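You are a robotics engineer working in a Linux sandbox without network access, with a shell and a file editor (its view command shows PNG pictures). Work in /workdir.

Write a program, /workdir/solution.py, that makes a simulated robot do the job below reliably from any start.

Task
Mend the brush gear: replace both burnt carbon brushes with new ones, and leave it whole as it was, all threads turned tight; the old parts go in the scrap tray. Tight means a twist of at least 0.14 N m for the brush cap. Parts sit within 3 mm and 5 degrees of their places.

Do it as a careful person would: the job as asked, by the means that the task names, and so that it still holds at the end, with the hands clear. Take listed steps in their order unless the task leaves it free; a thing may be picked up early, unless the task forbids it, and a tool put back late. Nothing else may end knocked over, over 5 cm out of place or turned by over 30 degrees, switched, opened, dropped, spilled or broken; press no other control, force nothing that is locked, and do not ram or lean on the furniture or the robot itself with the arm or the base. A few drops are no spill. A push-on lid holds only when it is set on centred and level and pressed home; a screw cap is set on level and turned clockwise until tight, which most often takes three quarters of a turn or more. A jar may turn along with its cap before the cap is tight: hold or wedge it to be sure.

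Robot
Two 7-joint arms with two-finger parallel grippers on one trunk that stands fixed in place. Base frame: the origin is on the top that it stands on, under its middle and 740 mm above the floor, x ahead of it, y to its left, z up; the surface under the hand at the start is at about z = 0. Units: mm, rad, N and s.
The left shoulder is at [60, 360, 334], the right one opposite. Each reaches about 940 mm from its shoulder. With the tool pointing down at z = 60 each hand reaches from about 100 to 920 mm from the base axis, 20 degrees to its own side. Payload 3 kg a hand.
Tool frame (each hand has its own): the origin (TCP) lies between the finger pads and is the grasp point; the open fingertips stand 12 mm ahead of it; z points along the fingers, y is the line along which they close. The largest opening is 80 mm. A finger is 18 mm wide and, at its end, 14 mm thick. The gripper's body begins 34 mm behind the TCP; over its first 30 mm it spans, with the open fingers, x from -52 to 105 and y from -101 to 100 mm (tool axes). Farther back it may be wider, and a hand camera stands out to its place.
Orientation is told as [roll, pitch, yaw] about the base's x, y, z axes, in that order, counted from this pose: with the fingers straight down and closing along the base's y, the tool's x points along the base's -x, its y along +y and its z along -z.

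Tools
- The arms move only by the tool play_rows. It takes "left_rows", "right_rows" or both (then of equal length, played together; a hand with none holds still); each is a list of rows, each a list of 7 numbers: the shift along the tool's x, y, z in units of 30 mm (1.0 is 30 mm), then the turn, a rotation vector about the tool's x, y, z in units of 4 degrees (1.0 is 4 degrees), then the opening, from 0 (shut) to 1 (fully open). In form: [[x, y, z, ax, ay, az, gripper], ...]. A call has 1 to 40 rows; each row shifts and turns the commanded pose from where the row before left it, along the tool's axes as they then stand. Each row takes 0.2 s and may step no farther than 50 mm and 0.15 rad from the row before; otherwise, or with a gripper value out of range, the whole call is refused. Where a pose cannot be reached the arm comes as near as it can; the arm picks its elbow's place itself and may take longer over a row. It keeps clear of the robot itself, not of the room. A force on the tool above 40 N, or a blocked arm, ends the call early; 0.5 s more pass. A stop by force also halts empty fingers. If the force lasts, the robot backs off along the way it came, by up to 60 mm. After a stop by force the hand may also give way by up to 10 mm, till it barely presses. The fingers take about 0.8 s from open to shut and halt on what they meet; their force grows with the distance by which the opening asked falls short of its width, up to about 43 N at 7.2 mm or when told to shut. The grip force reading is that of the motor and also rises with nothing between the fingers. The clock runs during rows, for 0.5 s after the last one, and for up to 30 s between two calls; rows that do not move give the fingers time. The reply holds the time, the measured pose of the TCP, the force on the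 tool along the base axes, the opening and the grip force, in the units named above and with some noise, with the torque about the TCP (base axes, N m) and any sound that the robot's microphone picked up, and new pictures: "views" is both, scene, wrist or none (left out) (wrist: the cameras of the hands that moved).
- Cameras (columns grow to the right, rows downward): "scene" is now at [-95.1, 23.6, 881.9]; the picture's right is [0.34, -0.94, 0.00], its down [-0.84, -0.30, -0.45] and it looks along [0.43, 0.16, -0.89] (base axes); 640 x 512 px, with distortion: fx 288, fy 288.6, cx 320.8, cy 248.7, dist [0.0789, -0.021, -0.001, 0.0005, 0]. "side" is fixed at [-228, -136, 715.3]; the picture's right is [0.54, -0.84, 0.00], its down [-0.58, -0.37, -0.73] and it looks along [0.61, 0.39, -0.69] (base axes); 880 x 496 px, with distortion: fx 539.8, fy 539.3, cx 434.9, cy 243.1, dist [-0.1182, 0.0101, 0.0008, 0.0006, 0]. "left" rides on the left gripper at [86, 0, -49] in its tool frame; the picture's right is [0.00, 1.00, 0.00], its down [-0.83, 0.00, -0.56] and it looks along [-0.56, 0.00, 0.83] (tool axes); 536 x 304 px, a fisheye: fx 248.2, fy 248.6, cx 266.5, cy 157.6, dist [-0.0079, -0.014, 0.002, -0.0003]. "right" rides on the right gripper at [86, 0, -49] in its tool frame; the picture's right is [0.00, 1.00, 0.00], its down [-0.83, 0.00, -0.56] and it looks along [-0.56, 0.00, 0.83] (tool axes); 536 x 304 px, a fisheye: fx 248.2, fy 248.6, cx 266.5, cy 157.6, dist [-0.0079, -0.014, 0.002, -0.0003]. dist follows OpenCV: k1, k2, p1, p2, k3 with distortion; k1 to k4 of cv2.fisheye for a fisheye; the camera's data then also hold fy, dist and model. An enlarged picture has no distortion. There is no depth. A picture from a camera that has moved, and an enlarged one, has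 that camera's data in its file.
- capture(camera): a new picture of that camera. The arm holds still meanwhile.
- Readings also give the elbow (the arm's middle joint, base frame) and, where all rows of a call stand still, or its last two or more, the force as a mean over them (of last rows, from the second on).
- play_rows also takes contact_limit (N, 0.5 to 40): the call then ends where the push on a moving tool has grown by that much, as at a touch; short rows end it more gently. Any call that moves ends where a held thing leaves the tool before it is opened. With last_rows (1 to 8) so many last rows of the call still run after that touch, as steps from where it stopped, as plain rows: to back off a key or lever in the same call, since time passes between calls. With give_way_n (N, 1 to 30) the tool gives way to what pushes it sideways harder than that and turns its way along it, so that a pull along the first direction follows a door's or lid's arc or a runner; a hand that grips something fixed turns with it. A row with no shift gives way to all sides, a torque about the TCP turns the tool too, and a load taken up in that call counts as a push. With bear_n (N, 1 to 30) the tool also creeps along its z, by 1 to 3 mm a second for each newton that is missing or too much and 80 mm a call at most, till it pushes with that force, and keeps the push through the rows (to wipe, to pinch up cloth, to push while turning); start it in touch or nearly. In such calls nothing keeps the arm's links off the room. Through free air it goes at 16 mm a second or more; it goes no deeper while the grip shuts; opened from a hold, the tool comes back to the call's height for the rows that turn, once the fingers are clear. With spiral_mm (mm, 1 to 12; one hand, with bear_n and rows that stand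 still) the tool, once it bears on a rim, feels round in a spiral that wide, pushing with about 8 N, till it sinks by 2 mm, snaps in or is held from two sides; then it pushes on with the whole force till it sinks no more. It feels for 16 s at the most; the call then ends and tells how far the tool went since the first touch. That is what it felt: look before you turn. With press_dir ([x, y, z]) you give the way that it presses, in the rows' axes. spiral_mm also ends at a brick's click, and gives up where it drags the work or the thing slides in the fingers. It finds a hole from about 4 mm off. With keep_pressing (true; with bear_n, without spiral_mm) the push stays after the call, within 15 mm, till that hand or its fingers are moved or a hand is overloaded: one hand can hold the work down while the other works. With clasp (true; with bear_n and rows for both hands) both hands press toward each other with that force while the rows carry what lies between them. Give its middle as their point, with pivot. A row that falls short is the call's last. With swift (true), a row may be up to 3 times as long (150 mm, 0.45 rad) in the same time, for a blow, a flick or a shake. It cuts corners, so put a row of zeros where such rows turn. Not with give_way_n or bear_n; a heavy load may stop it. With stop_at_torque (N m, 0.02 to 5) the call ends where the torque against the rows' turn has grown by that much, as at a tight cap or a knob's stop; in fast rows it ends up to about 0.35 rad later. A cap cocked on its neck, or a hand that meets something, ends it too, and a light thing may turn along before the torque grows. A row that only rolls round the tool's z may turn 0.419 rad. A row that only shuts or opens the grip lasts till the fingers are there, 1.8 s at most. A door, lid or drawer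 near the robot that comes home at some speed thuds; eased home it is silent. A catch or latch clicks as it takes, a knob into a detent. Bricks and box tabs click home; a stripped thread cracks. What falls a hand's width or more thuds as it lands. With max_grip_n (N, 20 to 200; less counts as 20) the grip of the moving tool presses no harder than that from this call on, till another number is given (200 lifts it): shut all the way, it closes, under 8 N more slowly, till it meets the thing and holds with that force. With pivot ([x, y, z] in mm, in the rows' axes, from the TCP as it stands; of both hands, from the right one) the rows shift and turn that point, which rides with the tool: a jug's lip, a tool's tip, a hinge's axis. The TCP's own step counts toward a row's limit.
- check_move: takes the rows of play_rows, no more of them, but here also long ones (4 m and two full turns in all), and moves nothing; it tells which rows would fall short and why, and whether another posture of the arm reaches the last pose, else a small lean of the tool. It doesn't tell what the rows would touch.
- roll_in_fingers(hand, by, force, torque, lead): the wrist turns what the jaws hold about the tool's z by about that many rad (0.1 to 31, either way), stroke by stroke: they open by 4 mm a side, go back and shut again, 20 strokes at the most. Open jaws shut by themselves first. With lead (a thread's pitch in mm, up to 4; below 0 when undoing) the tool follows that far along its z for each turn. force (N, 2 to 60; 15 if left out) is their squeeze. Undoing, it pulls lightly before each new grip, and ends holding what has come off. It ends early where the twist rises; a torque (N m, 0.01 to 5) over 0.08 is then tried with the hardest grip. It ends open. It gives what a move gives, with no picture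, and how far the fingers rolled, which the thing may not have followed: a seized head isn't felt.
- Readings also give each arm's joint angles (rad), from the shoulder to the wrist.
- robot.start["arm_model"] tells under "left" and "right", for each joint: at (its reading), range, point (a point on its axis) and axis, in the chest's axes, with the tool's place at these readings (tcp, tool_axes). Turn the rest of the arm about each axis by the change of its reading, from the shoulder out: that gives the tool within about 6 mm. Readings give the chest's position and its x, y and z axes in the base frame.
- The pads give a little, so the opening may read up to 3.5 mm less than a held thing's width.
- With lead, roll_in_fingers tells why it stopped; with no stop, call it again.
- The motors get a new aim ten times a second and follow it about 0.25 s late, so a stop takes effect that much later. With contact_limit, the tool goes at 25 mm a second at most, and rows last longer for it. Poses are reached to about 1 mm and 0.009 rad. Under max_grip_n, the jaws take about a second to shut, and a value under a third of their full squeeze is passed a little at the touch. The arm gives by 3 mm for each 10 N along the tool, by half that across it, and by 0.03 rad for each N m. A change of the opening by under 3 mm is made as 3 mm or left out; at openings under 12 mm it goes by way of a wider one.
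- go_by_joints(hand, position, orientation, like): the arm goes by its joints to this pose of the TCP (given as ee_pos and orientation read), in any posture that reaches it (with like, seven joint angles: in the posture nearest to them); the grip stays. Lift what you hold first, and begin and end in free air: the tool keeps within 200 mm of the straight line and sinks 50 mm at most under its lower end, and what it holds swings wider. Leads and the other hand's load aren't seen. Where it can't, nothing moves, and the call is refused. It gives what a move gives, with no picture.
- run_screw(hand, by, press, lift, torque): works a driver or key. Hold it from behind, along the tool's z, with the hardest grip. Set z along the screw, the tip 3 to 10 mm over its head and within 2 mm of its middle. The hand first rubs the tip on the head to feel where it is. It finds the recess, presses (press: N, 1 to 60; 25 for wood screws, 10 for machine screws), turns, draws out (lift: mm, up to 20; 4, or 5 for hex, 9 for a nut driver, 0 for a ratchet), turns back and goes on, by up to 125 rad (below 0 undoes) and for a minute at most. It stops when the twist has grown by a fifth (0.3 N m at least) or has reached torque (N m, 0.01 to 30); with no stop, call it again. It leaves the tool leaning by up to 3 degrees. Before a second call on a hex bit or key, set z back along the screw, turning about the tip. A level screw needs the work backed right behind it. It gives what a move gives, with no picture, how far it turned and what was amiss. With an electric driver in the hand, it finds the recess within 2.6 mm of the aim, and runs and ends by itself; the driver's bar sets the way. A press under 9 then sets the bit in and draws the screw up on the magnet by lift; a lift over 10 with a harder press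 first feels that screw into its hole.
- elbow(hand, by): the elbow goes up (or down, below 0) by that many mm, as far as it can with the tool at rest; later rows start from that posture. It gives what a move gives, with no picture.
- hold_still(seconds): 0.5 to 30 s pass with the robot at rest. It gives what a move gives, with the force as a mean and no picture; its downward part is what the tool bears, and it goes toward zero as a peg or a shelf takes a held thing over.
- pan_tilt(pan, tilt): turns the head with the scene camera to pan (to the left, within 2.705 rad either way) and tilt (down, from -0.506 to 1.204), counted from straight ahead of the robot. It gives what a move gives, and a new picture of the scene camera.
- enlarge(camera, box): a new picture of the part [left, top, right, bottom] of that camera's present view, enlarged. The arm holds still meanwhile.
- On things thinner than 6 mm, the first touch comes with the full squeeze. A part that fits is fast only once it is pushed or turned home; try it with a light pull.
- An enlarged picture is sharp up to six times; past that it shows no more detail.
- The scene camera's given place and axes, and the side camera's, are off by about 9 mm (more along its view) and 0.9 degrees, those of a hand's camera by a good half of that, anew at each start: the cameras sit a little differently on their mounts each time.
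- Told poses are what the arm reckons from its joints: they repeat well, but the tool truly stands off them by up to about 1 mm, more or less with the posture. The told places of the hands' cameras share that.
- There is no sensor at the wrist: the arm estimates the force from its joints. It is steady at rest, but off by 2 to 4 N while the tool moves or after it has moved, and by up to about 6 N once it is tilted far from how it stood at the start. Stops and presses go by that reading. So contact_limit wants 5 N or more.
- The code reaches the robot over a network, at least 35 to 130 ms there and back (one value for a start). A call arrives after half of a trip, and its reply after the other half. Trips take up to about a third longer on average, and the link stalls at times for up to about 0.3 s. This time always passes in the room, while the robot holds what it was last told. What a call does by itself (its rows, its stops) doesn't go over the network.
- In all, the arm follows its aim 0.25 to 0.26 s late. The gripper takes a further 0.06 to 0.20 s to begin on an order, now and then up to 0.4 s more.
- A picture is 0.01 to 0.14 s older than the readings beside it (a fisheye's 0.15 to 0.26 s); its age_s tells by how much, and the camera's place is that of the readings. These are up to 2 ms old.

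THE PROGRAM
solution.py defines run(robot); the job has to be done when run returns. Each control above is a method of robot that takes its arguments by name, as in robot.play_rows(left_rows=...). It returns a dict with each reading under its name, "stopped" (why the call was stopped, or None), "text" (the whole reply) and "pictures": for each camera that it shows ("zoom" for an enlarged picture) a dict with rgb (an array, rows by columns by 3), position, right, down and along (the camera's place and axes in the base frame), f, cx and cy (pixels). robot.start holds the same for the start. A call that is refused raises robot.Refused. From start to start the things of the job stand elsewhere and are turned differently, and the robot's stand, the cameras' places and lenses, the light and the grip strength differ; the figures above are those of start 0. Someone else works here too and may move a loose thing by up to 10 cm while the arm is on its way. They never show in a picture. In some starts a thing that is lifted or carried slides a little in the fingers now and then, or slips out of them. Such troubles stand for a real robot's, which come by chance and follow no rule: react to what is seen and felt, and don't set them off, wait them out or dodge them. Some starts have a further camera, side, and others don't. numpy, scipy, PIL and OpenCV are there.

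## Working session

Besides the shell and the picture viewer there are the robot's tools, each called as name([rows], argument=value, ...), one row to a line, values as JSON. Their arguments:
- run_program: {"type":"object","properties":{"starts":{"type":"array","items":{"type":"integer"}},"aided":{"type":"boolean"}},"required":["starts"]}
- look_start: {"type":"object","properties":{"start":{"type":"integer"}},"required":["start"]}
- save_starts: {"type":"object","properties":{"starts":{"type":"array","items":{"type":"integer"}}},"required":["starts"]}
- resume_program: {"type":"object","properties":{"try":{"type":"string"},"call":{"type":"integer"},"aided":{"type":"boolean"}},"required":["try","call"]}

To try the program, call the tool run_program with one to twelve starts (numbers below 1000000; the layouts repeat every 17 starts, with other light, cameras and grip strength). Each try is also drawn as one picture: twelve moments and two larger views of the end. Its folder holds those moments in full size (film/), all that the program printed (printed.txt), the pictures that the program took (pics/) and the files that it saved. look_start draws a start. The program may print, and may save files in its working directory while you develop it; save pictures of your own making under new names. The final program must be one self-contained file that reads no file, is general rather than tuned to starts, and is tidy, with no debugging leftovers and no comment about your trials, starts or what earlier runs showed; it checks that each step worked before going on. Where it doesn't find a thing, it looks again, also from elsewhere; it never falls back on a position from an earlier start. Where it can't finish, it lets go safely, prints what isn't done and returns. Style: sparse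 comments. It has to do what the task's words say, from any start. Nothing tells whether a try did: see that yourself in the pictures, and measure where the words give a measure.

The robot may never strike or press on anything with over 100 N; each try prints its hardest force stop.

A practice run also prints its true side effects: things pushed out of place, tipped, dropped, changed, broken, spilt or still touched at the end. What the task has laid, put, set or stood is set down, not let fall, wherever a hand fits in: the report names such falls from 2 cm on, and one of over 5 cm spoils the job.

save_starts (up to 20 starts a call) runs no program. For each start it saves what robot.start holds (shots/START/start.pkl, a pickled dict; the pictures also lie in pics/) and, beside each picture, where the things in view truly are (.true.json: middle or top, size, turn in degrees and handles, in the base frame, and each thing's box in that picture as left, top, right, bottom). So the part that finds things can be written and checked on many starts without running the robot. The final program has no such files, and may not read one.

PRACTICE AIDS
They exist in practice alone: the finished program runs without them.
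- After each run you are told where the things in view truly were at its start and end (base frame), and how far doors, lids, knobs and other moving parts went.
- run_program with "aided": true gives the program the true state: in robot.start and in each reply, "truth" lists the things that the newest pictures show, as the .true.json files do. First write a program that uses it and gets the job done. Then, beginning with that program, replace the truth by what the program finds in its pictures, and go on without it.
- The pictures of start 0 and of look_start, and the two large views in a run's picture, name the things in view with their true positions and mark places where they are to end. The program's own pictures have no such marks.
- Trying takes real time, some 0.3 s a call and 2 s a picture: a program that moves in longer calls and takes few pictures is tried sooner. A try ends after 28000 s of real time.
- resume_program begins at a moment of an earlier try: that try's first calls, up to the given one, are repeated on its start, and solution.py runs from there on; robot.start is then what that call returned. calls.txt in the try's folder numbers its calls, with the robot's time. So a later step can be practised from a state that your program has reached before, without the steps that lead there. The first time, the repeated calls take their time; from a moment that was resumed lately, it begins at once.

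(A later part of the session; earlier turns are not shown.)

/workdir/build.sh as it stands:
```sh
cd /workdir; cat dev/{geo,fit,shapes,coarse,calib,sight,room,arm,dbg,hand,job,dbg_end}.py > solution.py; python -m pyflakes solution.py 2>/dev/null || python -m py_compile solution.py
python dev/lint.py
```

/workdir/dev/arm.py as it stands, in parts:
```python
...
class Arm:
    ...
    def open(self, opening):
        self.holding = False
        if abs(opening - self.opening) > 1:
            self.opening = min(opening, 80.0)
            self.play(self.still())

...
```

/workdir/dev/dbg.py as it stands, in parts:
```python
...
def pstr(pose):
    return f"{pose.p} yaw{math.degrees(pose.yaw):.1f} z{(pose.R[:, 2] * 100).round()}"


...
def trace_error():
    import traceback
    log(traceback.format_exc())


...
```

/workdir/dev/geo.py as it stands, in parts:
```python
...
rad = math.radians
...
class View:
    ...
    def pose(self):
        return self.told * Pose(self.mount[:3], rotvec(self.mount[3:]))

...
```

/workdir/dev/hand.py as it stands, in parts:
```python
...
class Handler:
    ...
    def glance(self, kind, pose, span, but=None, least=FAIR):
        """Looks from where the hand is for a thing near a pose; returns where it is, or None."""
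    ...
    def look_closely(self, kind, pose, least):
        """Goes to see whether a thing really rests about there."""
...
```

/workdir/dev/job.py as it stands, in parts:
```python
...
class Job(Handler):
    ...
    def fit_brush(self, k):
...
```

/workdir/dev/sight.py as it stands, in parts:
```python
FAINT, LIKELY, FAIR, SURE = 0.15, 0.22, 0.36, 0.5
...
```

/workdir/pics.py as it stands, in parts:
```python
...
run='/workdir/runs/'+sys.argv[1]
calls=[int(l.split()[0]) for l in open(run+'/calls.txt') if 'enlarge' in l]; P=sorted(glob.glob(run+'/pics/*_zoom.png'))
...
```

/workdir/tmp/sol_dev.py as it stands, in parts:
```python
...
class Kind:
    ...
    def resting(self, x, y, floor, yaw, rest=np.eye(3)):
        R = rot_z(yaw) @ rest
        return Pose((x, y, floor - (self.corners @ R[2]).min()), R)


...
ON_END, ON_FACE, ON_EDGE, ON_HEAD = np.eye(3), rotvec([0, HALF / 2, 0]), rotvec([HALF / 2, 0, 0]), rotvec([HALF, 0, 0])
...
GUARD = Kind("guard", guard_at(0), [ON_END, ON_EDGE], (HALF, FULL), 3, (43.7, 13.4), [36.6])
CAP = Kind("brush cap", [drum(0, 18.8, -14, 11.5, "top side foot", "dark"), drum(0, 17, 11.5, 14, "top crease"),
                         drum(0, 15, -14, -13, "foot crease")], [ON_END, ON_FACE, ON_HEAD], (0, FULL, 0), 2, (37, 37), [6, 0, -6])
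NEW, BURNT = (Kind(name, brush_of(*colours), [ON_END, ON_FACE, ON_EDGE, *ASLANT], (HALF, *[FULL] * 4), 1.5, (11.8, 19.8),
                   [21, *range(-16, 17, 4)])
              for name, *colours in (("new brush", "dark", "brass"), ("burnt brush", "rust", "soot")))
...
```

View /workdir/runs/085_start199/film.png

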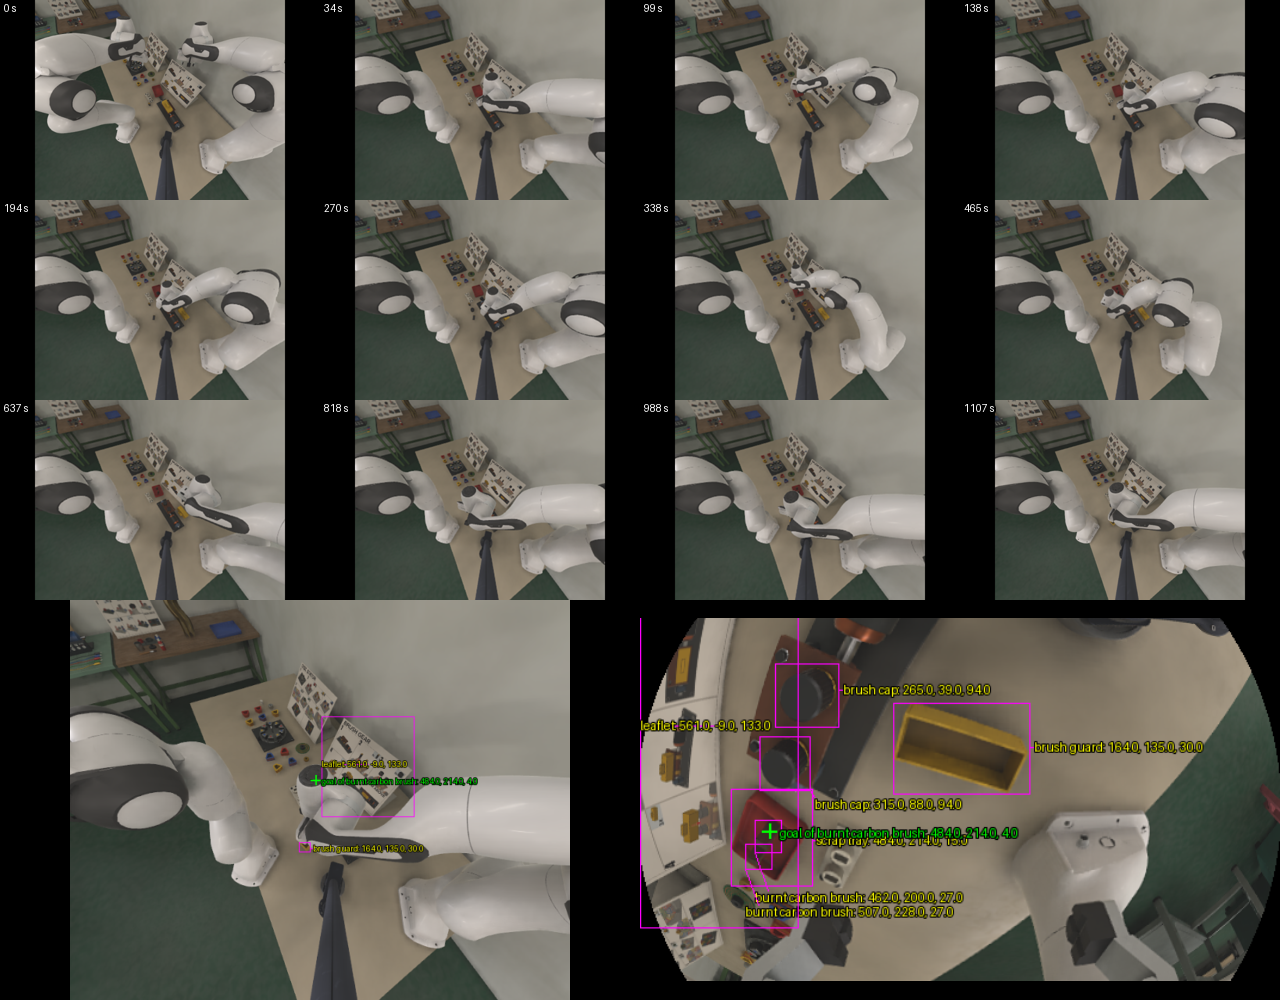

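```bash
cd /workdir; cat pics.py; ls runs/085_start199/pics | tr '\n' ' ' | cut -c1-2500
```

```text
# pics.py RUN callno... : tiles of the enlarged pictures of those calls
import sys,glob
from PIL import Image, ImageDraw
run='/workdir/runs/'+sys.argv[1]
calls=[int(l.split()[0]) for l in open(run+'/calls.txt') if 'enlarge' in l]; P=sorted(glob.glob(run+'/pics/*_zoom.png'))
a=sys.argv[2:]
if a[0]=='from': a=[c for c in calls if c>=int(a[1])][:int(a[2])]
a=[int(x) for x in a]; S=420 if len(a)<=6 else 340; n=3 if len(a)<=6 else 4
W=Image.new('RGB',(S*n,S*((len(a)+n-1)//n)))
for i,c in enumerate(a):
    im=Image.open(P[calls.index(c)]).resize((S,S)); ImageDraw.Draw(im).text((4,4),str(c),fill=(0,255,0)); W.paste(im,(i%n*S,i//n*S))
W.save('/workdir/tmp/m.png'); print(a)
000_left.json 000_left.png 000_right.json 000_right.png 000_scene.json 000_scene.png 000_side.json 000_side.png 012_zoom.json 012_zoom.png 018_zoom.json 018_zoom.png 024_zoom.json 024_zoom.png 030_zoom.json 030_zoom.png 035_zoom.json 035_zoom.png 040_zoom.json 040_zoom.png 046_zoom.json 046_zoom.png 051_zoom.json 051_zoom.png 057_zoom.json 057_zoom.png 063_zoom.json 063_zoom.png 076_zoom.json 076_zoom.png 101_zoom.json 101_zoom.png 121_zoom.json 121_zoom.png 164_zoom.json 164_zoom.png 214_zoom.json 214_zoom.png 223_zoom.json 223_zoom.png 231_zoom.json 231_zoom.png 236_zoom.json 236_zoom.png 244_zoom.json 244_zoom.png 253_zoom.json 253_zoom.png 257_zoom.json 257_zoom.png 279_zoom.json 279_zoom.png 304_zoom.json 304_zoom.png 314_zoom.json 314_zoom.png 321_zoom.json 321_zoom.png 325_zoom.json 325_zoom.png 336_zoom.json 336_zoom.png 343_zoom.json 343_zoom.png 347_zoom.json 347_zoom.png 358_zoom.json 358_zoom.png 389_zoom.json 389_zoom.png 394_zoom.json 394_zoom.png 398_zoom.json 398_zoom.png 408_zoom.json 408_zoom.png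 444_zoom.json 444_zoom.png 448_zoom.json 448_zoom.png 467_zoom.json 467_zoom.png 474_zoom.json 474_zoom.png 484_zoom.json 484_zoom.png 491_zoom.json 491_zoom.png 511_zoom.json 511_zoom.png 518_zoom.json 518_zoom.png 523_zoom.json 523_zoom.png 530_zoom.json 530_zoom.png 536_zoom.json 536_zoom.png 541_zoom.json 541_zoom.png 552_zoom.json 552_zoom.png 557_zoom.json 557_zoom.png 564_zoom.json 564_zoom.png 570_zoom.json 570_zoom.png 582_zoom.json 582_zoom.png 587_zoom.json 587_zoom.png 592_zoom.json 592_zoom.png 599_zoom.json 599_zoom.png 605_zoom.json 605_zoom.png 617_zoom.json 617_zoom.png 620_zoom.json 620_zoom.png 630_zoom.json 630_zoom.png 635_zoom.json 635_zoom.png 642_zoom.json 642_zoom.png 648_zoom.json 648_zoom.png 652_zoom.json 652_zoom.png 655_zoom.json 655_zoom.png 665_zoom.json 665_zoom.png 670_zoom.json 670_zoom.png 677_zoom.json 677_zoom.png 683_zoom.json 683_zoom.png 687_zoom.json 687_zoom.png 690_zoom.json 690_zoom.png 700_zoom.json 700_zoom.png 705_zoom.json 705_zoom.png 712_zoom.json 712_zoom.png 718_zoom.json 718_zoom.png 722_zoom.json 722_zoom.png 727_zoom.json 727_zoom.png 732_zoom.json 732_zoom.png 739_zoom.json 739_zoom.png 744_zoom.json 744_zoom.png 
```

```bash
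cd /workdir; python pics.py 085_start199 from 399 16
```

```text
[399, 403, 421, 428, 438, 444, 464, 470, 475, 482, 487, 492, 503, 508, 515, 520]
```

View /workdir/tmp/m.png

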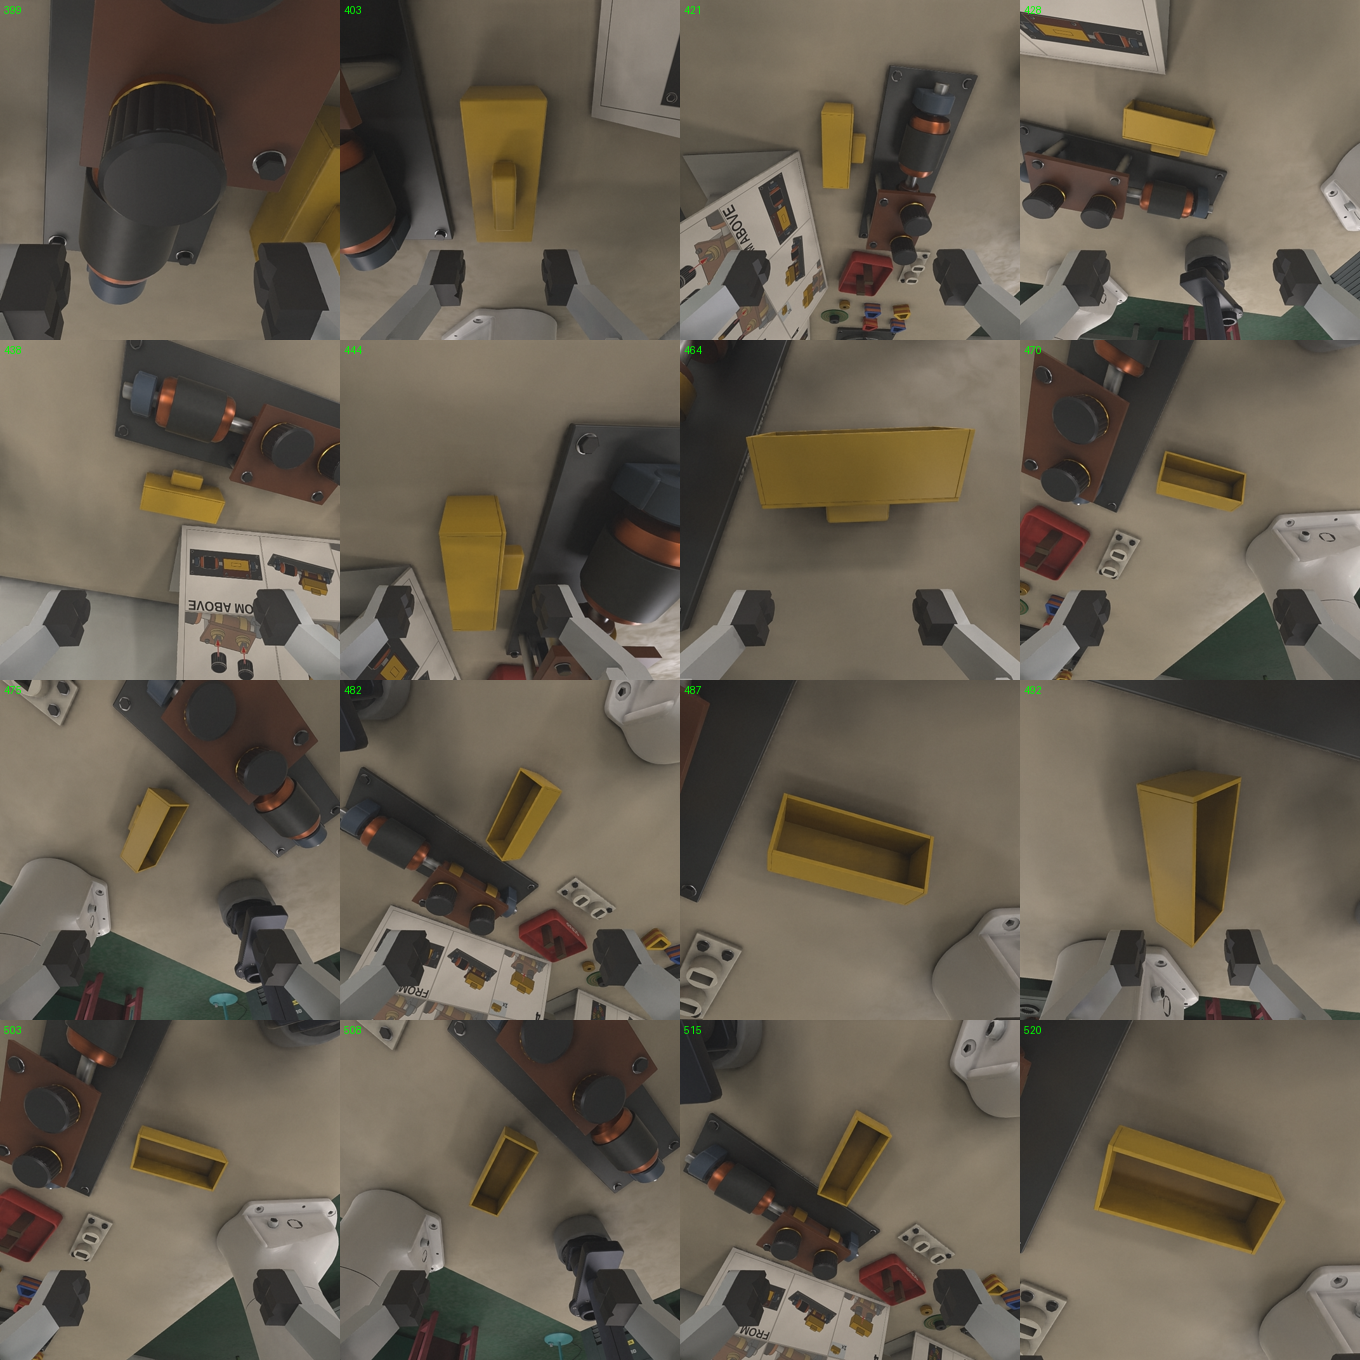

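```bash
cd /workdir; cat dev/shapes.py; grep enlarge runs/085_start200/calls.txt | awk '{printf "%s@%s ", $1, $2}'; python - <<'E'
import subprocess
c=[int(l.split()[0]) for l in open('/workdir/runs/085_start200/calls.txt') if 'enlarge' in l]
subprocess.run(['python','pics.py','085_start200']+[str(x) for x in c[-16:]])
E
```

```text
class Kind:
    """A sort of loose thing: its parts, how it can rest, and across which widths and where along its z it is held."""

    def __init__(self, name, shape, rests, period, step, widths=(), holds=(0,)):
        self.name, self.shape, self.rests, self.period, self.step = name, shape, rests, period, step
        self.widths, self.holds, self.hold = widths, holds, holds[0]
        self.corners = np.vstack([part.corners for part in shape])
        self.skin = np.vstack([self.corners] + [part.skin[:, 0] for part in shape])
        self.size = np.linalg.norm(np.ptp(self.corners, axis=0)) / 2

    def resting(self, x, y, floor, yaw, rest=np.eye(3)):
        R = rot_z(yaw) @ rest
        return Pose((x, y, floor - (self.corners @ R[2]).min()), R)


ALL, HALF, FULL = "top side foot crease", math.pi, 2 * math.pi
ON_END, ON_FACE, ON_EDGE, ON_HEAD = np.eye(3), rotvec([0, HALF / 2, 0]), rotvec([HALF / 2, 0, 0]), rotvec([HALF, 0, 0])
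ASLANT = [ON_FACE @ rot_z(rad(roll)) for roll in (-50, 50)]

# The gear's frame lies on the table under the middle of the guard; x points away from the rotor.
PLATE = (-213.6, 115.3, -59.2, 55.3)
PLATE_TOP, DECK_TOP, NECK_TOP, TRAY_FLOOR = 8.0, 74.0, 88.0, 4.0
HOLDERS, BRUSH_SEAT, CAP_SEAT, GUARD_SEAT, CAP_LEAD = (35.0, -35.0), 81.0, 94.0, 93.4, 2.0
FRAME = [block(*PLATE, 0, PLATE_TOP), block(-63.5, 63.5, -54.6, 27.8, 65, DECK_TOP),
         block(-210, -63, -28, 28, 8, 70, ""), block(63, 99, -20, 20, 8, 64, ""), block(-56, 56, -50, 20, 8, 65, ""),
         block(-56, -42, -51, -37, DECK_TOP, 80, ""), block(42, 56, -51, -37, DECK_TOP, 80, "")]
HOLDER = [drum(0, 18.5, DECK_TOP, 80, "top crease"), drum(0, 14.5, 80, NECK_TOP, "top"),
          block(-6.5, 6.5, -10.5, 10.5, NECK_TOP - 1, NECK_TOP, "top crease", None, 1.0)]


def guard_at(z):
    return [block(-58.5, 58.5, -23.5, 23.5, z - 19.4, z + 19.4, ALL, "brass"), block(-22, 22, -7, 7, z + 18.6, z + 40.6, "", "brass")]


def brush_of(body, head):
    return [block(-6, 6, -10, 10, -23, 20.6, "top side foot", body), block(-6, 6, -10, 10, 20.6, 23, ALL, head, 2)]


GUARD = Kind("guard", guard_at(0), [ON_END, ON_EDGE], (HALF, FULL), 3, (43.7, 13.4), [36.6])
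CAP = Kind("brush cap", [drum(0, 18.8, -14, 11.5, "top side foot", "dark"), drum(0, 17, 11.5, 14, "top crease"),
                         drum(0, 15, -14, -13, "foot crease")], [ON_END, ON_FACE, ON_HEAD], (0, FULL, 0), 2, (37, 37), [6, 0, -6])
NEW, BURNT = (Kind(name, brush_of(*colours), [ON_END, ON_FACE, ON_EDGE, *ASLANT], (HALF, *[FULL] * 4), 1.5, (11.8, 19.8),
                   [21, *range(-16, 17, 4)])
              for name, *colours in (("new brush", "dark", "brass"), ("burnt brush", "rust", "soot")))
WALLS = [(-64, 64, 47, 49), (-64, 64, -49, -47), (67, 69, -44, 44), (-69, -67, -44, 44)]
TRAY = Kind("scrap tray", [block(-66, 66, -46, 46, 0, TRAY_FLOOR, "foot", "red", 6)]
            + [block(*wall, TRAY_FLOOR, 30, "top", None, 6) for wall in WALLS], [ON_END], (HALF,), 4)
GEAR = FRAME + guard_at(GUARD_SEAT)
8@12.9 13@18.8 18@23.2 22@26.8 26@30.5 31@35.0 36@39.5 40@42.4 45@47.3 50@61.5 68@87.4 106@154.0 151@236.1 159@246.9 167@255.9 171@260.8 179@271.3 187@280.1 191@284.5 200@295.6 207@305.4 212@311.2 232@328.1 241@340.0 245@343.9 250@349.4 255@354.1 262@361.2 274@389.1 286@397.6 452@491.1 473@513.2 482@525.4 486@529.1 491@534.7 496@539.7 502@546.5 509@569.7 [232, 241, 245, 250, 255, 262, 274, 286, 452, 473, 482, 486, 491, 496, 502, 509]
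```

View /workdir/tmp/m.png

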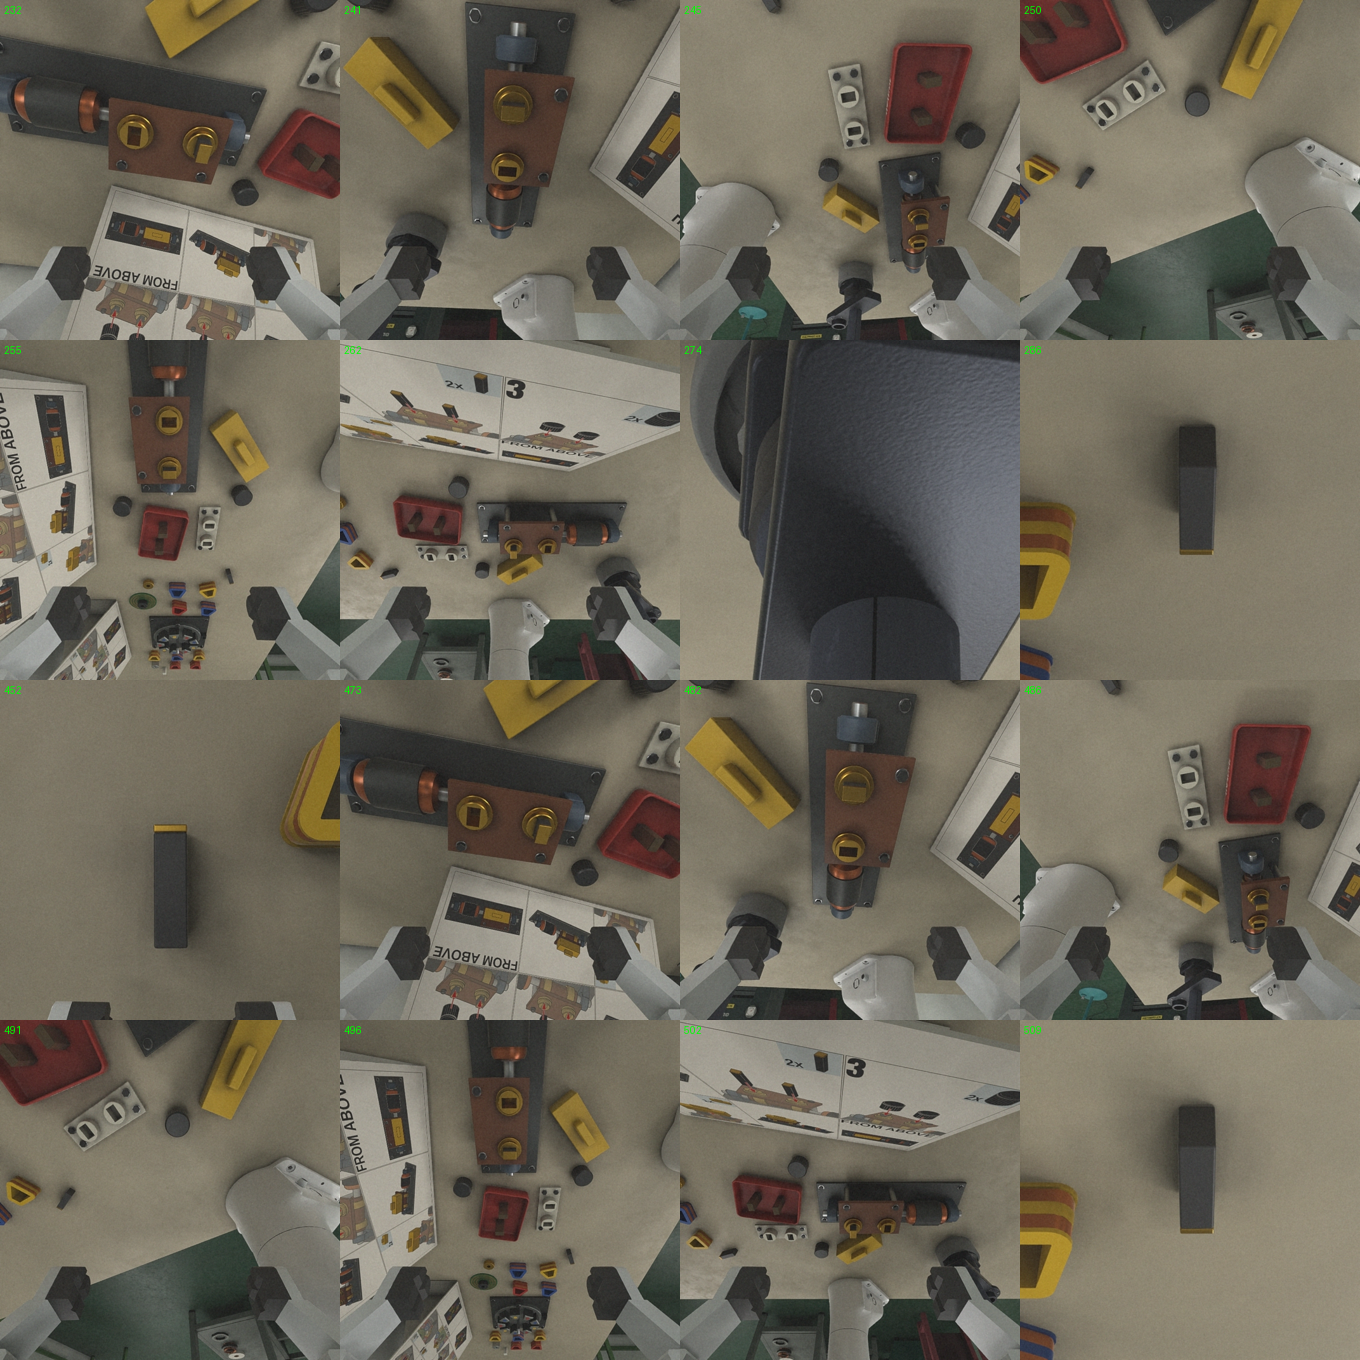

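```bash
cd /workdir; python pics.py 085_start200 40 45 191 200 207 212; sed -n '186,235p;284,290p;440,475p' runs/085_start200/calls.txt | awk '{printf "%s@%s:%s ", $1,$2,substr($4,1,5)}'
```

```text
[40, 45, 191, 200, 207, 212]
186@280.0:play_ 187@280.1:enlar 188@281.3:check 189@282.8:play_ 190@284.4:play_ 191@284.5:enlar 192@287.4:play_ 193@289.1:play_ 194@290.5:play_ 195@290.6:check 196@291.8:play_ 197@291.9:check 198@293.8:play_ 199@295.6:play_ 200@295.6:enlar 201@296.9:play_ 202@297.8:play_ 203@299.5:play_ 204@303.4:play_ 205@304.3:play_ 206@305.3:play_ 207@305.4:enlar 208@306.4:check 209@308.0:play_ 210@309.7:play_ 211@311.1:play_ 212@311.2:enlar 213@313.9:play_ 214@315.7:play_ 215@317.1:play_ 216@317.1:check 217@318.3:play_ 218@318.4:check 219@319.5:play_ 220@321.1:play_ 221@321.2:check 222@321.2:check 223@321.3:check 224@321.4:check 225@321.5:check 226@321.6:check 227@321.7:check 228@323.3:play_ 229@324.9:play_ 230@326.4:play_ 231@328.0:play_ 232@328.1:enlar 233@328.2:check 234@330.2:play_ 235@332.0:play_ 284@396.2:play_ 285@397.5:play_ 286@397.6:enlar 287@401.7:check 288@401.8:check 289@401.9:check 290@403.7:play_ 440@482.8:check 441@482.9:check 442@483.0:check 443@484.4:play_ 444@485.2:go_by 445@485.3:check 446@485.4:check 447@485.4:check 448@487.1:play_ 449@488.0:elbow 450@489.7:play_ 451@491.1:play_ 452@491.1:enlar 453@493.6:play_ 454@495.3:play_ 455@496.3:play_ 456@497.5:play_ 457@498.9:play_ 458@499.0:check 459@499.1:check 460@499.2:check 461@499.3:check 462@499.4:check 463@499.5:check 464@499.6:check 465@501.5:play_ 466@503.2:play_ 467@505.0:play_ 468@506.8:play_ 469@508.4:play_ 470@510.0:play_ 471@511.6:play_ 472@513.2:play_ 473@513.2:enlar 474@513.4:check 475@515.2:play_ 
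```

View /workdir/tmp/m.png

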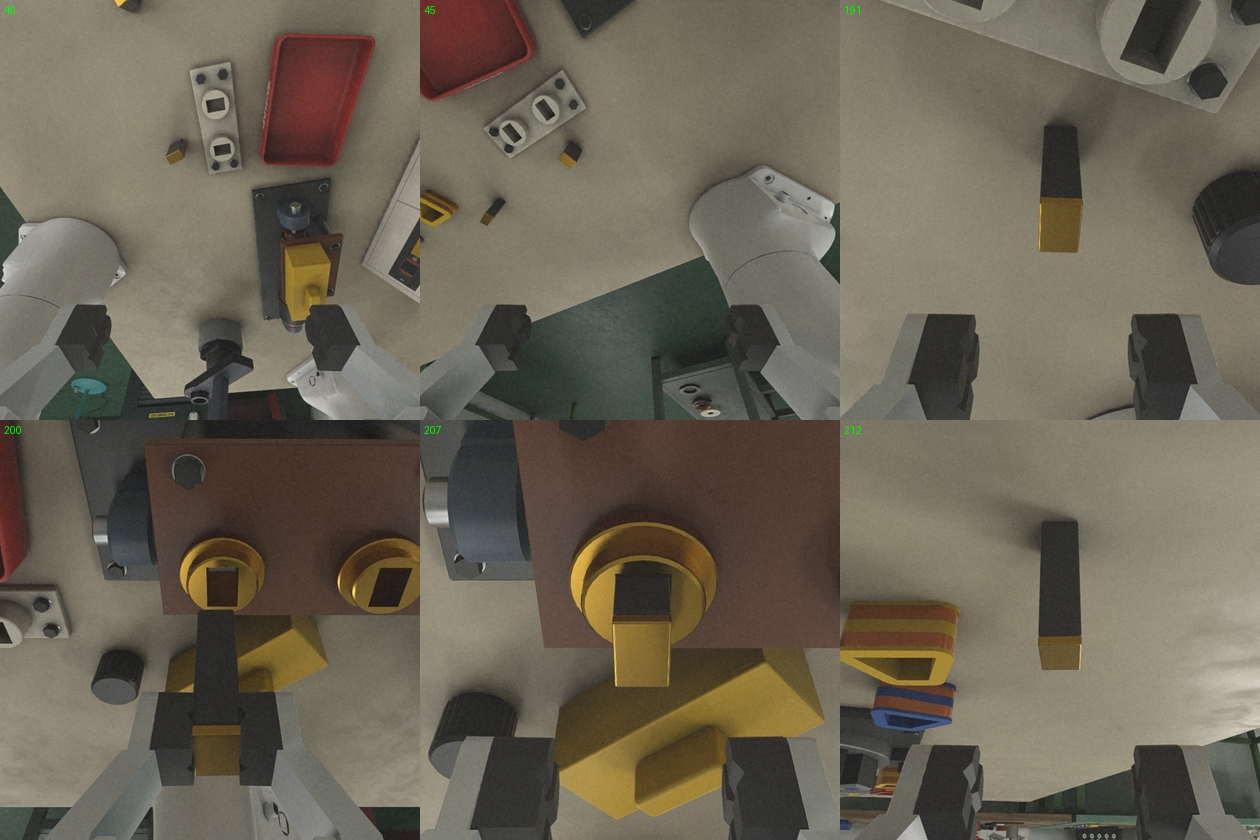

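```bash
cd /workdir; bash build.sh; cat dev/sight.py
```

```text
attr? 1104 job __dict__
unused: ['TRUTH', 'VERBOSE']


FAINT, LIKELY, FAIR, SURE = 0.15, 0.22, 0.36, 0.5


def table_tint(views):
    """The colour of the table top, which fills most of some views."""
    rgb = np.vstack([view.soft[view.clear > 0] for view in views])
    light = rgb.mean(1, keepdims=True)
    return np.median(light) * np.median(rgb / light, 0)


def hues(rgb, tint):
    """Brightness, redness and yellowness as against the table top."""
    c = rgb / tint.astype(np.float32)
    return c.mean(-1), np.log(c[..., 0] / c[..., 1]), np.log(c[..., 1] / c[..., 2])


def paint(view, tint):
    light, red, yellow = hues(view.soft, tint)
    view.colour = {
        "dark": ramp(light, 0.8, 0.62) * ramp(abs(red), 0.2, 0.12) * ramp(yellow, 0.2, 0.08),
        "brass": np.maximum(ramp(yellow, 0.15, 0.35), ramp(view.soft[..., 0], 235, 250)),
        "red": ramp(red, 0.19, 0.31) * ramp(yellow, 0.15, 0.05),
        "rust": (ramp(light - 0.14 * ramp(red, 0.1, 0.17), 0.68, 0.54)
                 * ramp(red, 0.045, 0.105) * ramp(red, 0.345, 0.275) * ramp(yellow, 0.15, 0.08)),
        "soot": ramp(light, 0.85, 0.7) * ramp(abs(red - 0.045), 0.12, 0.08) * ramp(abs(yellow - 0.05), 0.16, 0.1),
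    }


def bare_table(view, tint):
    light, red, yellow = hues(cv2.GaussianBlur(view.soft, (0, 0), 1.5), tint)
    slope = np.linalg.norm(view.slope, axis=-1)
    even = (slope < max(0.035, 4.5 * view.grain)) & (light > 0.45) & (abs(red) < 0.1) & (abs(yellow - 0.08) < 0.15)
    even = cv2.morphologyEx((even * view.clear).astype(np.uint8), cv2.MORPH_OPEN, np.ones((3, 3)))
    _, label = cv2.connectedComponents(even, connectivity=4)
    area = np.bincount(label.ravel())
    keep = (area > 400) & (np.bincount(label.ravel(), yellow.ravel()) > -0.03 * area)
    keep[0] = False
    return cv2.morphologyEx(keep[label].astype(np.uint8), cv2.MORPH_CLOSE, np.ones((3, 3))) > 0


def depth_of(view, solids, grow=0.0):
    """For each pixel, the depth of the nearest of some (shape, pose) pairs."""
    depth = np.full((view.h, view.w), 1e4, np.float32)
    for shape, pose in solids:
        eye = pose.inv() * view.pose
        for part in shape:
            px = view.project(pose(part.corners))
            (x0, y0), (x1, y1) = np.clip([px.min(0) - 30, px.max(0) + 30], 0, [view.w, view.h]).astype(int)
            rays = np.dstack([(grid(x0, x1, y0, y1, 1, 0)[..., :2] - view.c) / view.f, np.ones((x1 - x0, y1 - y0))])
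            keep = slice(None) if len(part.normals) < 12 else np.r_[:len(part.normals) - 2:4, -2, -1]
            rate = (rays @ (part.normals[keep] @ eye.R).T).astype(np.float32)
            t = (part.offsets + grow - part.normals @ eye.p)[keep].astype(np.float32) / np.where(rate == 0, 1e-9, rate)
            enter, leave = np.where(rate < 0, t, 0).max(-1), np.where(rate >= 0, t, 1e4).min(-1)
            depth[y0:y1, x0:x1] = np.minimum(depth[y0:y1, x0:x1], np.where(enter < leave, enter, 1e4).T)
    return depth


def likeness(view, kind, pose, shifts):
    """How well a view shows a thing at each shift of its pose, and how much of it would be in sight."""
    pts, _, normal, _ = outline(view, kind.shape, pose)
    if len(pts) < 8:
        return np.zeros(len(shifts)), np.zeros(len(shifts))
    px, seen = view.shows(pose(pts) + shifts[:, None])
    edges = (ramp(edge_strength(view, px, normal), view.grain, view.grain + 0.1) * seen).sum(1) / (seen.sum(1) + 4)
    score = edges
    for part in kind.shape:
        skin = faces(view, kind.shape, part, pose) if part.colour else ()
        if len(skin):
            px, part_seen = view.shows(pose(skin) + shifts[:, None])
            share = ((sample(view.colour[part.colour], px) * part_seen).sum(1) + 0.5) / (part_seen.sum(1) + 1)
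            mere_stripe = part is not kind.shape[0] and pose.R[2, 2] < 0.5
            score = score * (0.5 + 0.5 * share if mere_stripe else share)
    return score, seen.mean(1) * min(1.0, len(pts) / len(kind.shape[0].marks) * 3)


def rate(views, kind, pose, shifts=np.zeros((1, 3))):
    score, weight = np.array([likeness(view, kind, pose, shifts) for view in views]).transpose(1, 0, 2)
    return (score * weight ** 2).sum(0) / ((weight ** 2).sum(0) + 0.1)


def seeds(views, kind, rest, pts, off_plate):
    """For each cell of a grid, how much the views agree that a thing rests there."""
    def votes(colour, heights):
        total, count = 0, 0.3 * len(heights)
        for z in heights:
            for view in views:
                px, seen = view.shows(pts + z * UP)
                total, count = total + sample(view.colour[colour], px) * seen, count + seen
        return total / count

    pose = kind.resting(0, 0, 0, 0, kind.rests[rest])
    score, half, colours = 1.0, np.zeros(2), set()
    for part in kind.shape:
        box = pose(part.corners)
        if part.colour and np.hypot(*box.mean(0)[:2]) < 5:
            low, high = box[:, 2].min(), box[:, 2].max()
            score = score * votes(part.colour, [high] if high - low < 5 else low + (high - low) * vec(0.3, 0.8))
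            half, colours = np.maximum(half, np.ptp(box, axis=0)[:2] / 2), colours | {part.colour}
    if colours == {"dark"}:
        score = score * off_plate
    return stamp(score, 2 * kind.step, half, np.arange(0, math.pi, rad(15)))[0]


def match(views, kind, at, floor, span, rests=None):
    """The best resting pose of a thing within `span` of a place, and its score."""
    def sharpness(view):
        _, seen = view.shows(at + np.outer([floor + 10, floor + 45], UP))
        return seen.any() * view.f / np.linalg.norm(view.pose.p - at)

    views = sorted((view for view in views if sharpness(view) > 0), key=sharpness, reverse=True)[:4]
    if not views:
        return None, 0.0
    coarse = [view.coarser(1.6 / kind.step / sharpness(view)) for view in views[:3]]
    shifts = grid(-span, span + 0.1, -span, span + 0.1, kind.step, 0).reshape(-1, 3)
    tries = []
    for rest in range(len(kind.rests)) if rests is None else rests:
        reach = np.linalg.norm((kind.corners @ kind.rests[rest].T)[:, :2], axis=1).max()
        yaws = np.arange(0, max(kind.period[rest], 0.01), min(rad(15), 3.5 * kind.step / reach))
        poses = [kind.resting(at[0], at[1], floor, yaw, kind.rests[rest]) for yaw in yaws]
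        scores = np.array([rate(coarse, kind, pose, shifts) for pose in poses])
        ranks = np.argsort(-scores.max(1))
        for k in (*ranks[:2], ranks[0], ranks[0]):
            shift = shifts[scores[k].argmax()]
            tries.append((scores[k].max(), poses[k].moved(shift)))
            scores[k, np.linalg.norm(shifts - shift, axis=1) < 2.1 * kind.step] = 0
    top = max(score for score, _ in tries)
    poses = [fit(views, kind.shape, pose, span=2 * kind.step)[0] for score, pose in tries if score >= 0.7 * top]
    return max(((pose, rate(views, kind, pose)[0]) for pose in poses), key=lambda found: found[1])


def search(views, kind, room, middle, radius, count, under):
    """Where the views may show `count` things of a kind: poses with their scores, the likeliest first."""
    pts = grid(-radius, radius, -radius, radius, 2 * kind.step, 0) + vec(middle[0], middle[1], 0)
    pts[..., 2] = room.floor(pts)
    off_plate = ~room.on_plate(pts, 12) | (pts[..., 2] > PLATE_TOP)
    possible = room.bound[tuple(np.moveaxis(room.index(pts), -1, 0))] < under
    for other in room.things:
        if other.kind is kind and other.pose is not None:
            possible &= np.linalg.norm((pts - other.pose.p)[..., :2], axis=-1) > kind.size
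    found = []
    for rest in range(len(kind.rests)):
        if sum(score > SURE for _, score in found) >= count:
            break
        hint = seeds(views, kind, rest, pts, off_plate) * possible
        for _ in range(3 + 2 * count):
            for pose, score in found:
                hint[np.linalg.norm((pts - pose.p)[..., :2], axis=-1) < kind.size * (score > SURE)] = 0
            cell = np.unravel_index(hint.argmax(), hint.shape)
            if hint[cell] < 0.15 or sum(score > SURE for _, score in found) >= count:
                break
            at = pts[cell]
            pose, score = match(views, kind, at * [1, 1, 0], at[2], 0.45 * kind.size, [rest])
            trace_seed(kind, rest, at, hint[cell], pose, score)
            hint[np.linalg.norm(pts - at, axis=-1) < 0.7 * kind.size] = 0
            if score > LIKELY:
                found.append((pose, score))
    best = []
    for pose, score in sorted(found, key=lambda f: -f[1]):
        if all(np.linalg.norm((pose.p - other.p)[:2]) > 0.8 * kind.size for other, _ in best):
            best.append((pose, score))
    return best[:count + 2]


def in_hand(view, kind, grip):
    """A held thing's pose in a view given in the tool's frame, and whether it has slid from `grip`."""
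    coarse = [view.coarser(130 / view.f)]
    shifts = grid(-12, 13, -12, 13, 1, 0)[..., [0, 2, 1]].reshape(-1, 3)
    stayed = rate(coarse, kind, grip, vec(*itertools.product((-1, 0, 1), repeat=3))).max()
    scores = {a: rate(coarse, kind, Pose((0, 0, 0), rotvec([0, rad(a), 0])) * grip, shifts) for a in range(-24, 25, 3)}
    slid = np.max([*scores.values()]) > 1.3 * stayed + 0.03
    trace_hand(stayed, np.max([*scores.values()]))
    return fit([view], kind.shape, grip.moved(slid * shifts[scores[0].argmax()]), SNUG, 2)[0], slid
```

run_program(starts=[199,200])

```text
start 199: the program ran to its end; ended at 707 s after 455 calls; force stops 0; side effects: none; picture: runs/086_start199/film.png
truly, at the start (base frame, mm): new carbon brush middle [296.0, 248.0, 23.0], turned 165.0 degrees; new carbon brush middle [406.0, 158.0, 6.0], turned 85.0 degrees; brush guard middle [290.0, 64.0, 104.0], turned -135.0 degrees; scrap top [484.0, 214.0, 4.0], turned -146.0 degrees; leaflet middle [561.0, -9.0, 133.0], turned -127.0 degrees; yellow coil middle [523.0, 460.0, 12.0], turned -116.0 degrees; blue coil middle [590.0, 392.0, 12.0], turned -139.0 degrees; scrap tray middle [484.0, 214.0, 15.0], turned -146.0 degrees; hand nut middle [633.0, 315.0, 8.0], turned -135.0 degrees; blue coil middle [590.0, 534.0, 12.0], turned -150.0 degrees; red coil middle [654.0, 463.0, 12.0], turned -155.0 degrees
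truly, at the end (base frame, mm): new carbon brush middle [265.0, 39.0, 81.0], turned -135.0 degrees; new carbon brush middle [314.0, 88.0, 81.0], turned -135.0 degrees; brush guard middle [290.0, 64.0, 104.0], turned -135.0 degrees; burnt carbon brush middle [463.0, 199.0, 27.0], turned -135.0 degrees; burnt carbon brush middle [506.0, 229.0, 27.0], turned -135.0 degrees; scrap top [484.0, 215.0, 4.0], turned -146.0 degrees; leaflet middle [561.0, -9.0, 133.0], turned -127.0 degrees; scrap tray middle [484.0, 215.0, 15.0], turned -146.0 degrees
LOST a part has slipped from the fingers
lost guard [289.5  62.3 140.6] yaw44.9 z[  0.  -0. 100.] 142.8
found guard [289.6  62.2  95.4] yaw44.9 z[  0.   0. 100.] 160.0
end 707.4

start 200: the program ran to its end; ended at 566 s after 373 calls; force stops 1, the hardest at 40 N; side effects: none; picture: runs/086_start200/film.png
truly, at the start (base frame, mm): new carbon brush middle [327.0, 311.0, 23.0], turned 62.0 degrees; new carbon brush middle [430.0, 430.0, 23.0], turned 156.0 degrees; brush guard middle [290.0, 64.0, 104.0], turned -135.0 degrees; scrap top [462.0, 209.0, 4.0], turned -146.0 degrees; leaflet middle [558.0, -40.0, 133.0], turned -144.0 degrees; yellow coil middle [523.0, 460.0, 12.0], turned -116.0 degrees; blue coil middle [590.0, 534.0, 12.0], turned -150.0 degrees; blue coil middle [590.0, 392.0, 12.0], turned -139.0 degrees; scrap tray middle [462.0, 209.0, 15.0], turned -146.0 degrees; red coil middle [654.0, 463.0, 12.0], turned -155.0 degrees; hand nut middle [633.0, 315.0, 8.0], turned -135.0 degrees
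truly, at the end (base frame, mm): new carbon brush middle [314.0, 88.0, 81.0], turned 45.0 degrees; new carbon brush middle [265.0, 39.0, 81.0], turned -135.0 degrees; brush guard middle [290.0, 64.0, 104.0], turned -135.0 degrees; burnt carbon brush middle [443.0, 195.0, 27.0], turned -135.0 degrees; burnt carbon brush middle [486.0, 224.0, 27.0], turned -135.0 degrees; scrap top [462.0, 209.0, 4.0], turned -146.0 degrees; leaflet middle [558.0, -40.0, 133.0], turned -144.0 degrees; scrap tray middle [462.0, 209.0, 15.0], turned -146.0 degrees
slid new brush 294.0
MISS new brush
end 566.4
```

```bash
cd /workdir; cat > tmp/r200.py <<'E'
def run(robot):
    job = rebuild(robot, '086_start200', 'fitting new brush 2', 13)
    print([(t.kind.name, t.pose and t.pose.p.round()) for t in job.room.things])
    b = job.new[1]
    try:
        b.pose = NEW.resting(442, 456, 0, 0, ON_EDGE)
        b.pose = job.look_closely(NEW, b.pose, FAIR)
        print('seen', pstr(b.pose))
        job.fit_brush(1)
        print('done', job.arm.reply['time'])
    except Exception as e:
        trace_error(); print('failed', e)
E
bash resume.sh tmp/r200.py
```

```text
(no output)
```

resume_program(try="085_start200", call=286)

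```text
start 200: the program ran to its end; ended at 403 s after 16 calls; force stops 0; side effects: none; picture: runs/087_start200/film.png
truly, at the start (base frame, mm): new carbon brush middle [327.0, 311.0, 23.0], turned 62.0 degrees; new carbon brush middle [430.0, 430.0, 23.0], turned 156.0 degrees; brush guard middle [290.0, 64.0, 104.0], turned -135.0 degrees; scrap top [462.0, 209.0, 4.0], turned -146.0 degrees; leaflet middle [558.0, -40.0, 133.0], turned -144.0 degrees; yellow coil middle [523.0, 460.0, 12.0], turned -116.0 degrees; blue coil middle [590.0, 534.0, 12.0], turned -150.0 degrees; blue coil middle [590.0, 392.0, 12.0], turned -139.0 degrees; scrap tray middle [462.0, 209.0, 15.0], turned -146.0 degrees; red coil middle [654.0, 463.0, 12.0], turned -155.0 degrees; hand nut middle [633.0, 315.0, 8.0], turned -135.0 degrees
truly, at the end (base frame, mm): new carbon brush middle [315.0, 89.0, 81.0], turned 45.0 degrees; new carbon brush middle [442.0, 456.0, 10.0], turned 155.0 degrees; brush cap middle [268.0, 255.0, 14.0], turned -135.0 degrees; brush guard middle [215.0, 165.0, 30.0], turned -95.0 degrees; burnt carbon brush middle [443.0, 194.0, 27.0], turned -135.0 degrees; burnt carbon brush middle [486.0, 223.0, 27.0], turned -135.0 degrees; scrap top [462.0, 209.0, 4.0], turned -146.0 degrees; scrap tray middle [462.0, 209.0, 15.0], turned -146.0 degrees; yellow coil middle [523.0, 460.0, 12.0], turned -116.0 degrees; blue coil middle [590.0, 392.0, 12.0], turned -139.0 degrees; hand nut middle [633.0, 315.0, 8.0], turned -135.0 degrees; blue coil middle [590.0, 534.0, 12.0], turned -150.0 degrees; red coil middle [654.0, 463.0, 12.0], turned -155.0 degrees; connection board middle [721.0, 368.0, 9.0], turned -135.0 degrees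; leaflet middle [558.0, -40.0, 133.0], turned -144.0 degrees
[('guard', array([178., 130.,  19.])), ('brush cap', array([268., 238.,  14.])), ('brush cap', array([466.,  94.,  14.])), ('burnt brush', array([444., 196.,  27.])), ('burnt brush', array([488., 223.,  27.])), ('scrap tray', array([464., 210.,   0.])), ('new brush', array([315.,  89.,  81.])), ('new brush', array([431., 430.,  23.]))]
failed 'NoneType' object has no attribute 'p'
```

```bash
cd /workdir; cat > tmp/r200.py <<'E'
def run(robot):
    job = rebuild(robot, '086_start200', 'fitting new brush 2', 13)
    job.guard.pose = GUARD.resting(215, 165, 0, rad(-95)); job.caps[0].pose = CAP.resting(268, 255, 0, 0)
    b = job.new[1]
    try:
        b.pose = job.glance(NEW, NEW.resting(442, 456, 0, rad(155), ON_EDGE), 12, b)
        print('seen', pstr(b.pose))
        job.fit_brush(1)
        print('done', job.arm.reply['time'])
    except Exception as e:
        trace_error(); print('failed', e)
E
bash resume.sh tmp/r200.py
```

```text
(no output)
```

resume_program(try="085_start200", call=286)

```text
start 200: the program ran to its end; ended at 798 s after 668 calls; force stops 0; side effects: none; picture: runs/088_start200/film.png
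truly, at the start (base frame, mm): new carbon brush middle [327.0, 311.0, 23.0], turned 62.0 degrees; new carbon brush middle [430.0, 430.0, 23.0], turned 156.0 degrees; brush guard middle [290.0, 64.0, 104.0], turned -135.0 degrees; scrap top [462.0, 209.0, 4.0], turned -146.0 degrees; leaflet middle [558.0, -40.0, 133.0], turned -144.0 degrees; yellow coil middle [523.0, 460.0, 12.0], turned -116.0 degrees; blue coil middle [590.0, 534.0, 12.0], turned -150.0 degrees; blue coil middle [590.0, 392.0, 12.0], turned -139.0 degrees; scrap tray middle [462.0, 209.0, 15.0], turned -146.0 degrees; red coil middle [654.0, 463.0, 12.0], turned -155.0 degrees; hand nut middle [633.0, 315.0, 8.0], turned -135.0 degrees
truly, at the end (base frame, mm): new carbon brush middle [315.0, 89.0, 81.0], turned 45.0 degrees; new carbon brush middle [442.0, 456.0, 10.0], turned 155.0 degrees; brush cap middle [268.0, 255.0, 14.0], turned -135.0 degrees; brush cap middle [466.0, 95.0, 14.0], turned -146.0 degrees; brush guard middle [215.0, 165.0, 30.0], turned -95.0 degrees; burnt carbon brush middle [443.0, 194.0, 27.0], turned -135.0 degrees; burnt carbon brush middle [486.0, 223.0, 27.0], turned -135.0 degrees; scrap top [462.0, 209.0, 4.0], turned -146.0 degrees; scrap tray middle [462.0, 209.0, 15.0], turned -146.0 degrees; leaflet middle [558.0, -40.0, 133.0], turned -144.0 degrees; hand nut middle [633.0, 315.0, 8.0], turned -135.0 degrees; blue coil middle [590.0, 392.0, 12.0], turned -139.0 degrees
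seen [442.3 455.8  10. ] yaw154.1 z[44. 90.  0.]
failed the hand cannot get at a new brush
```

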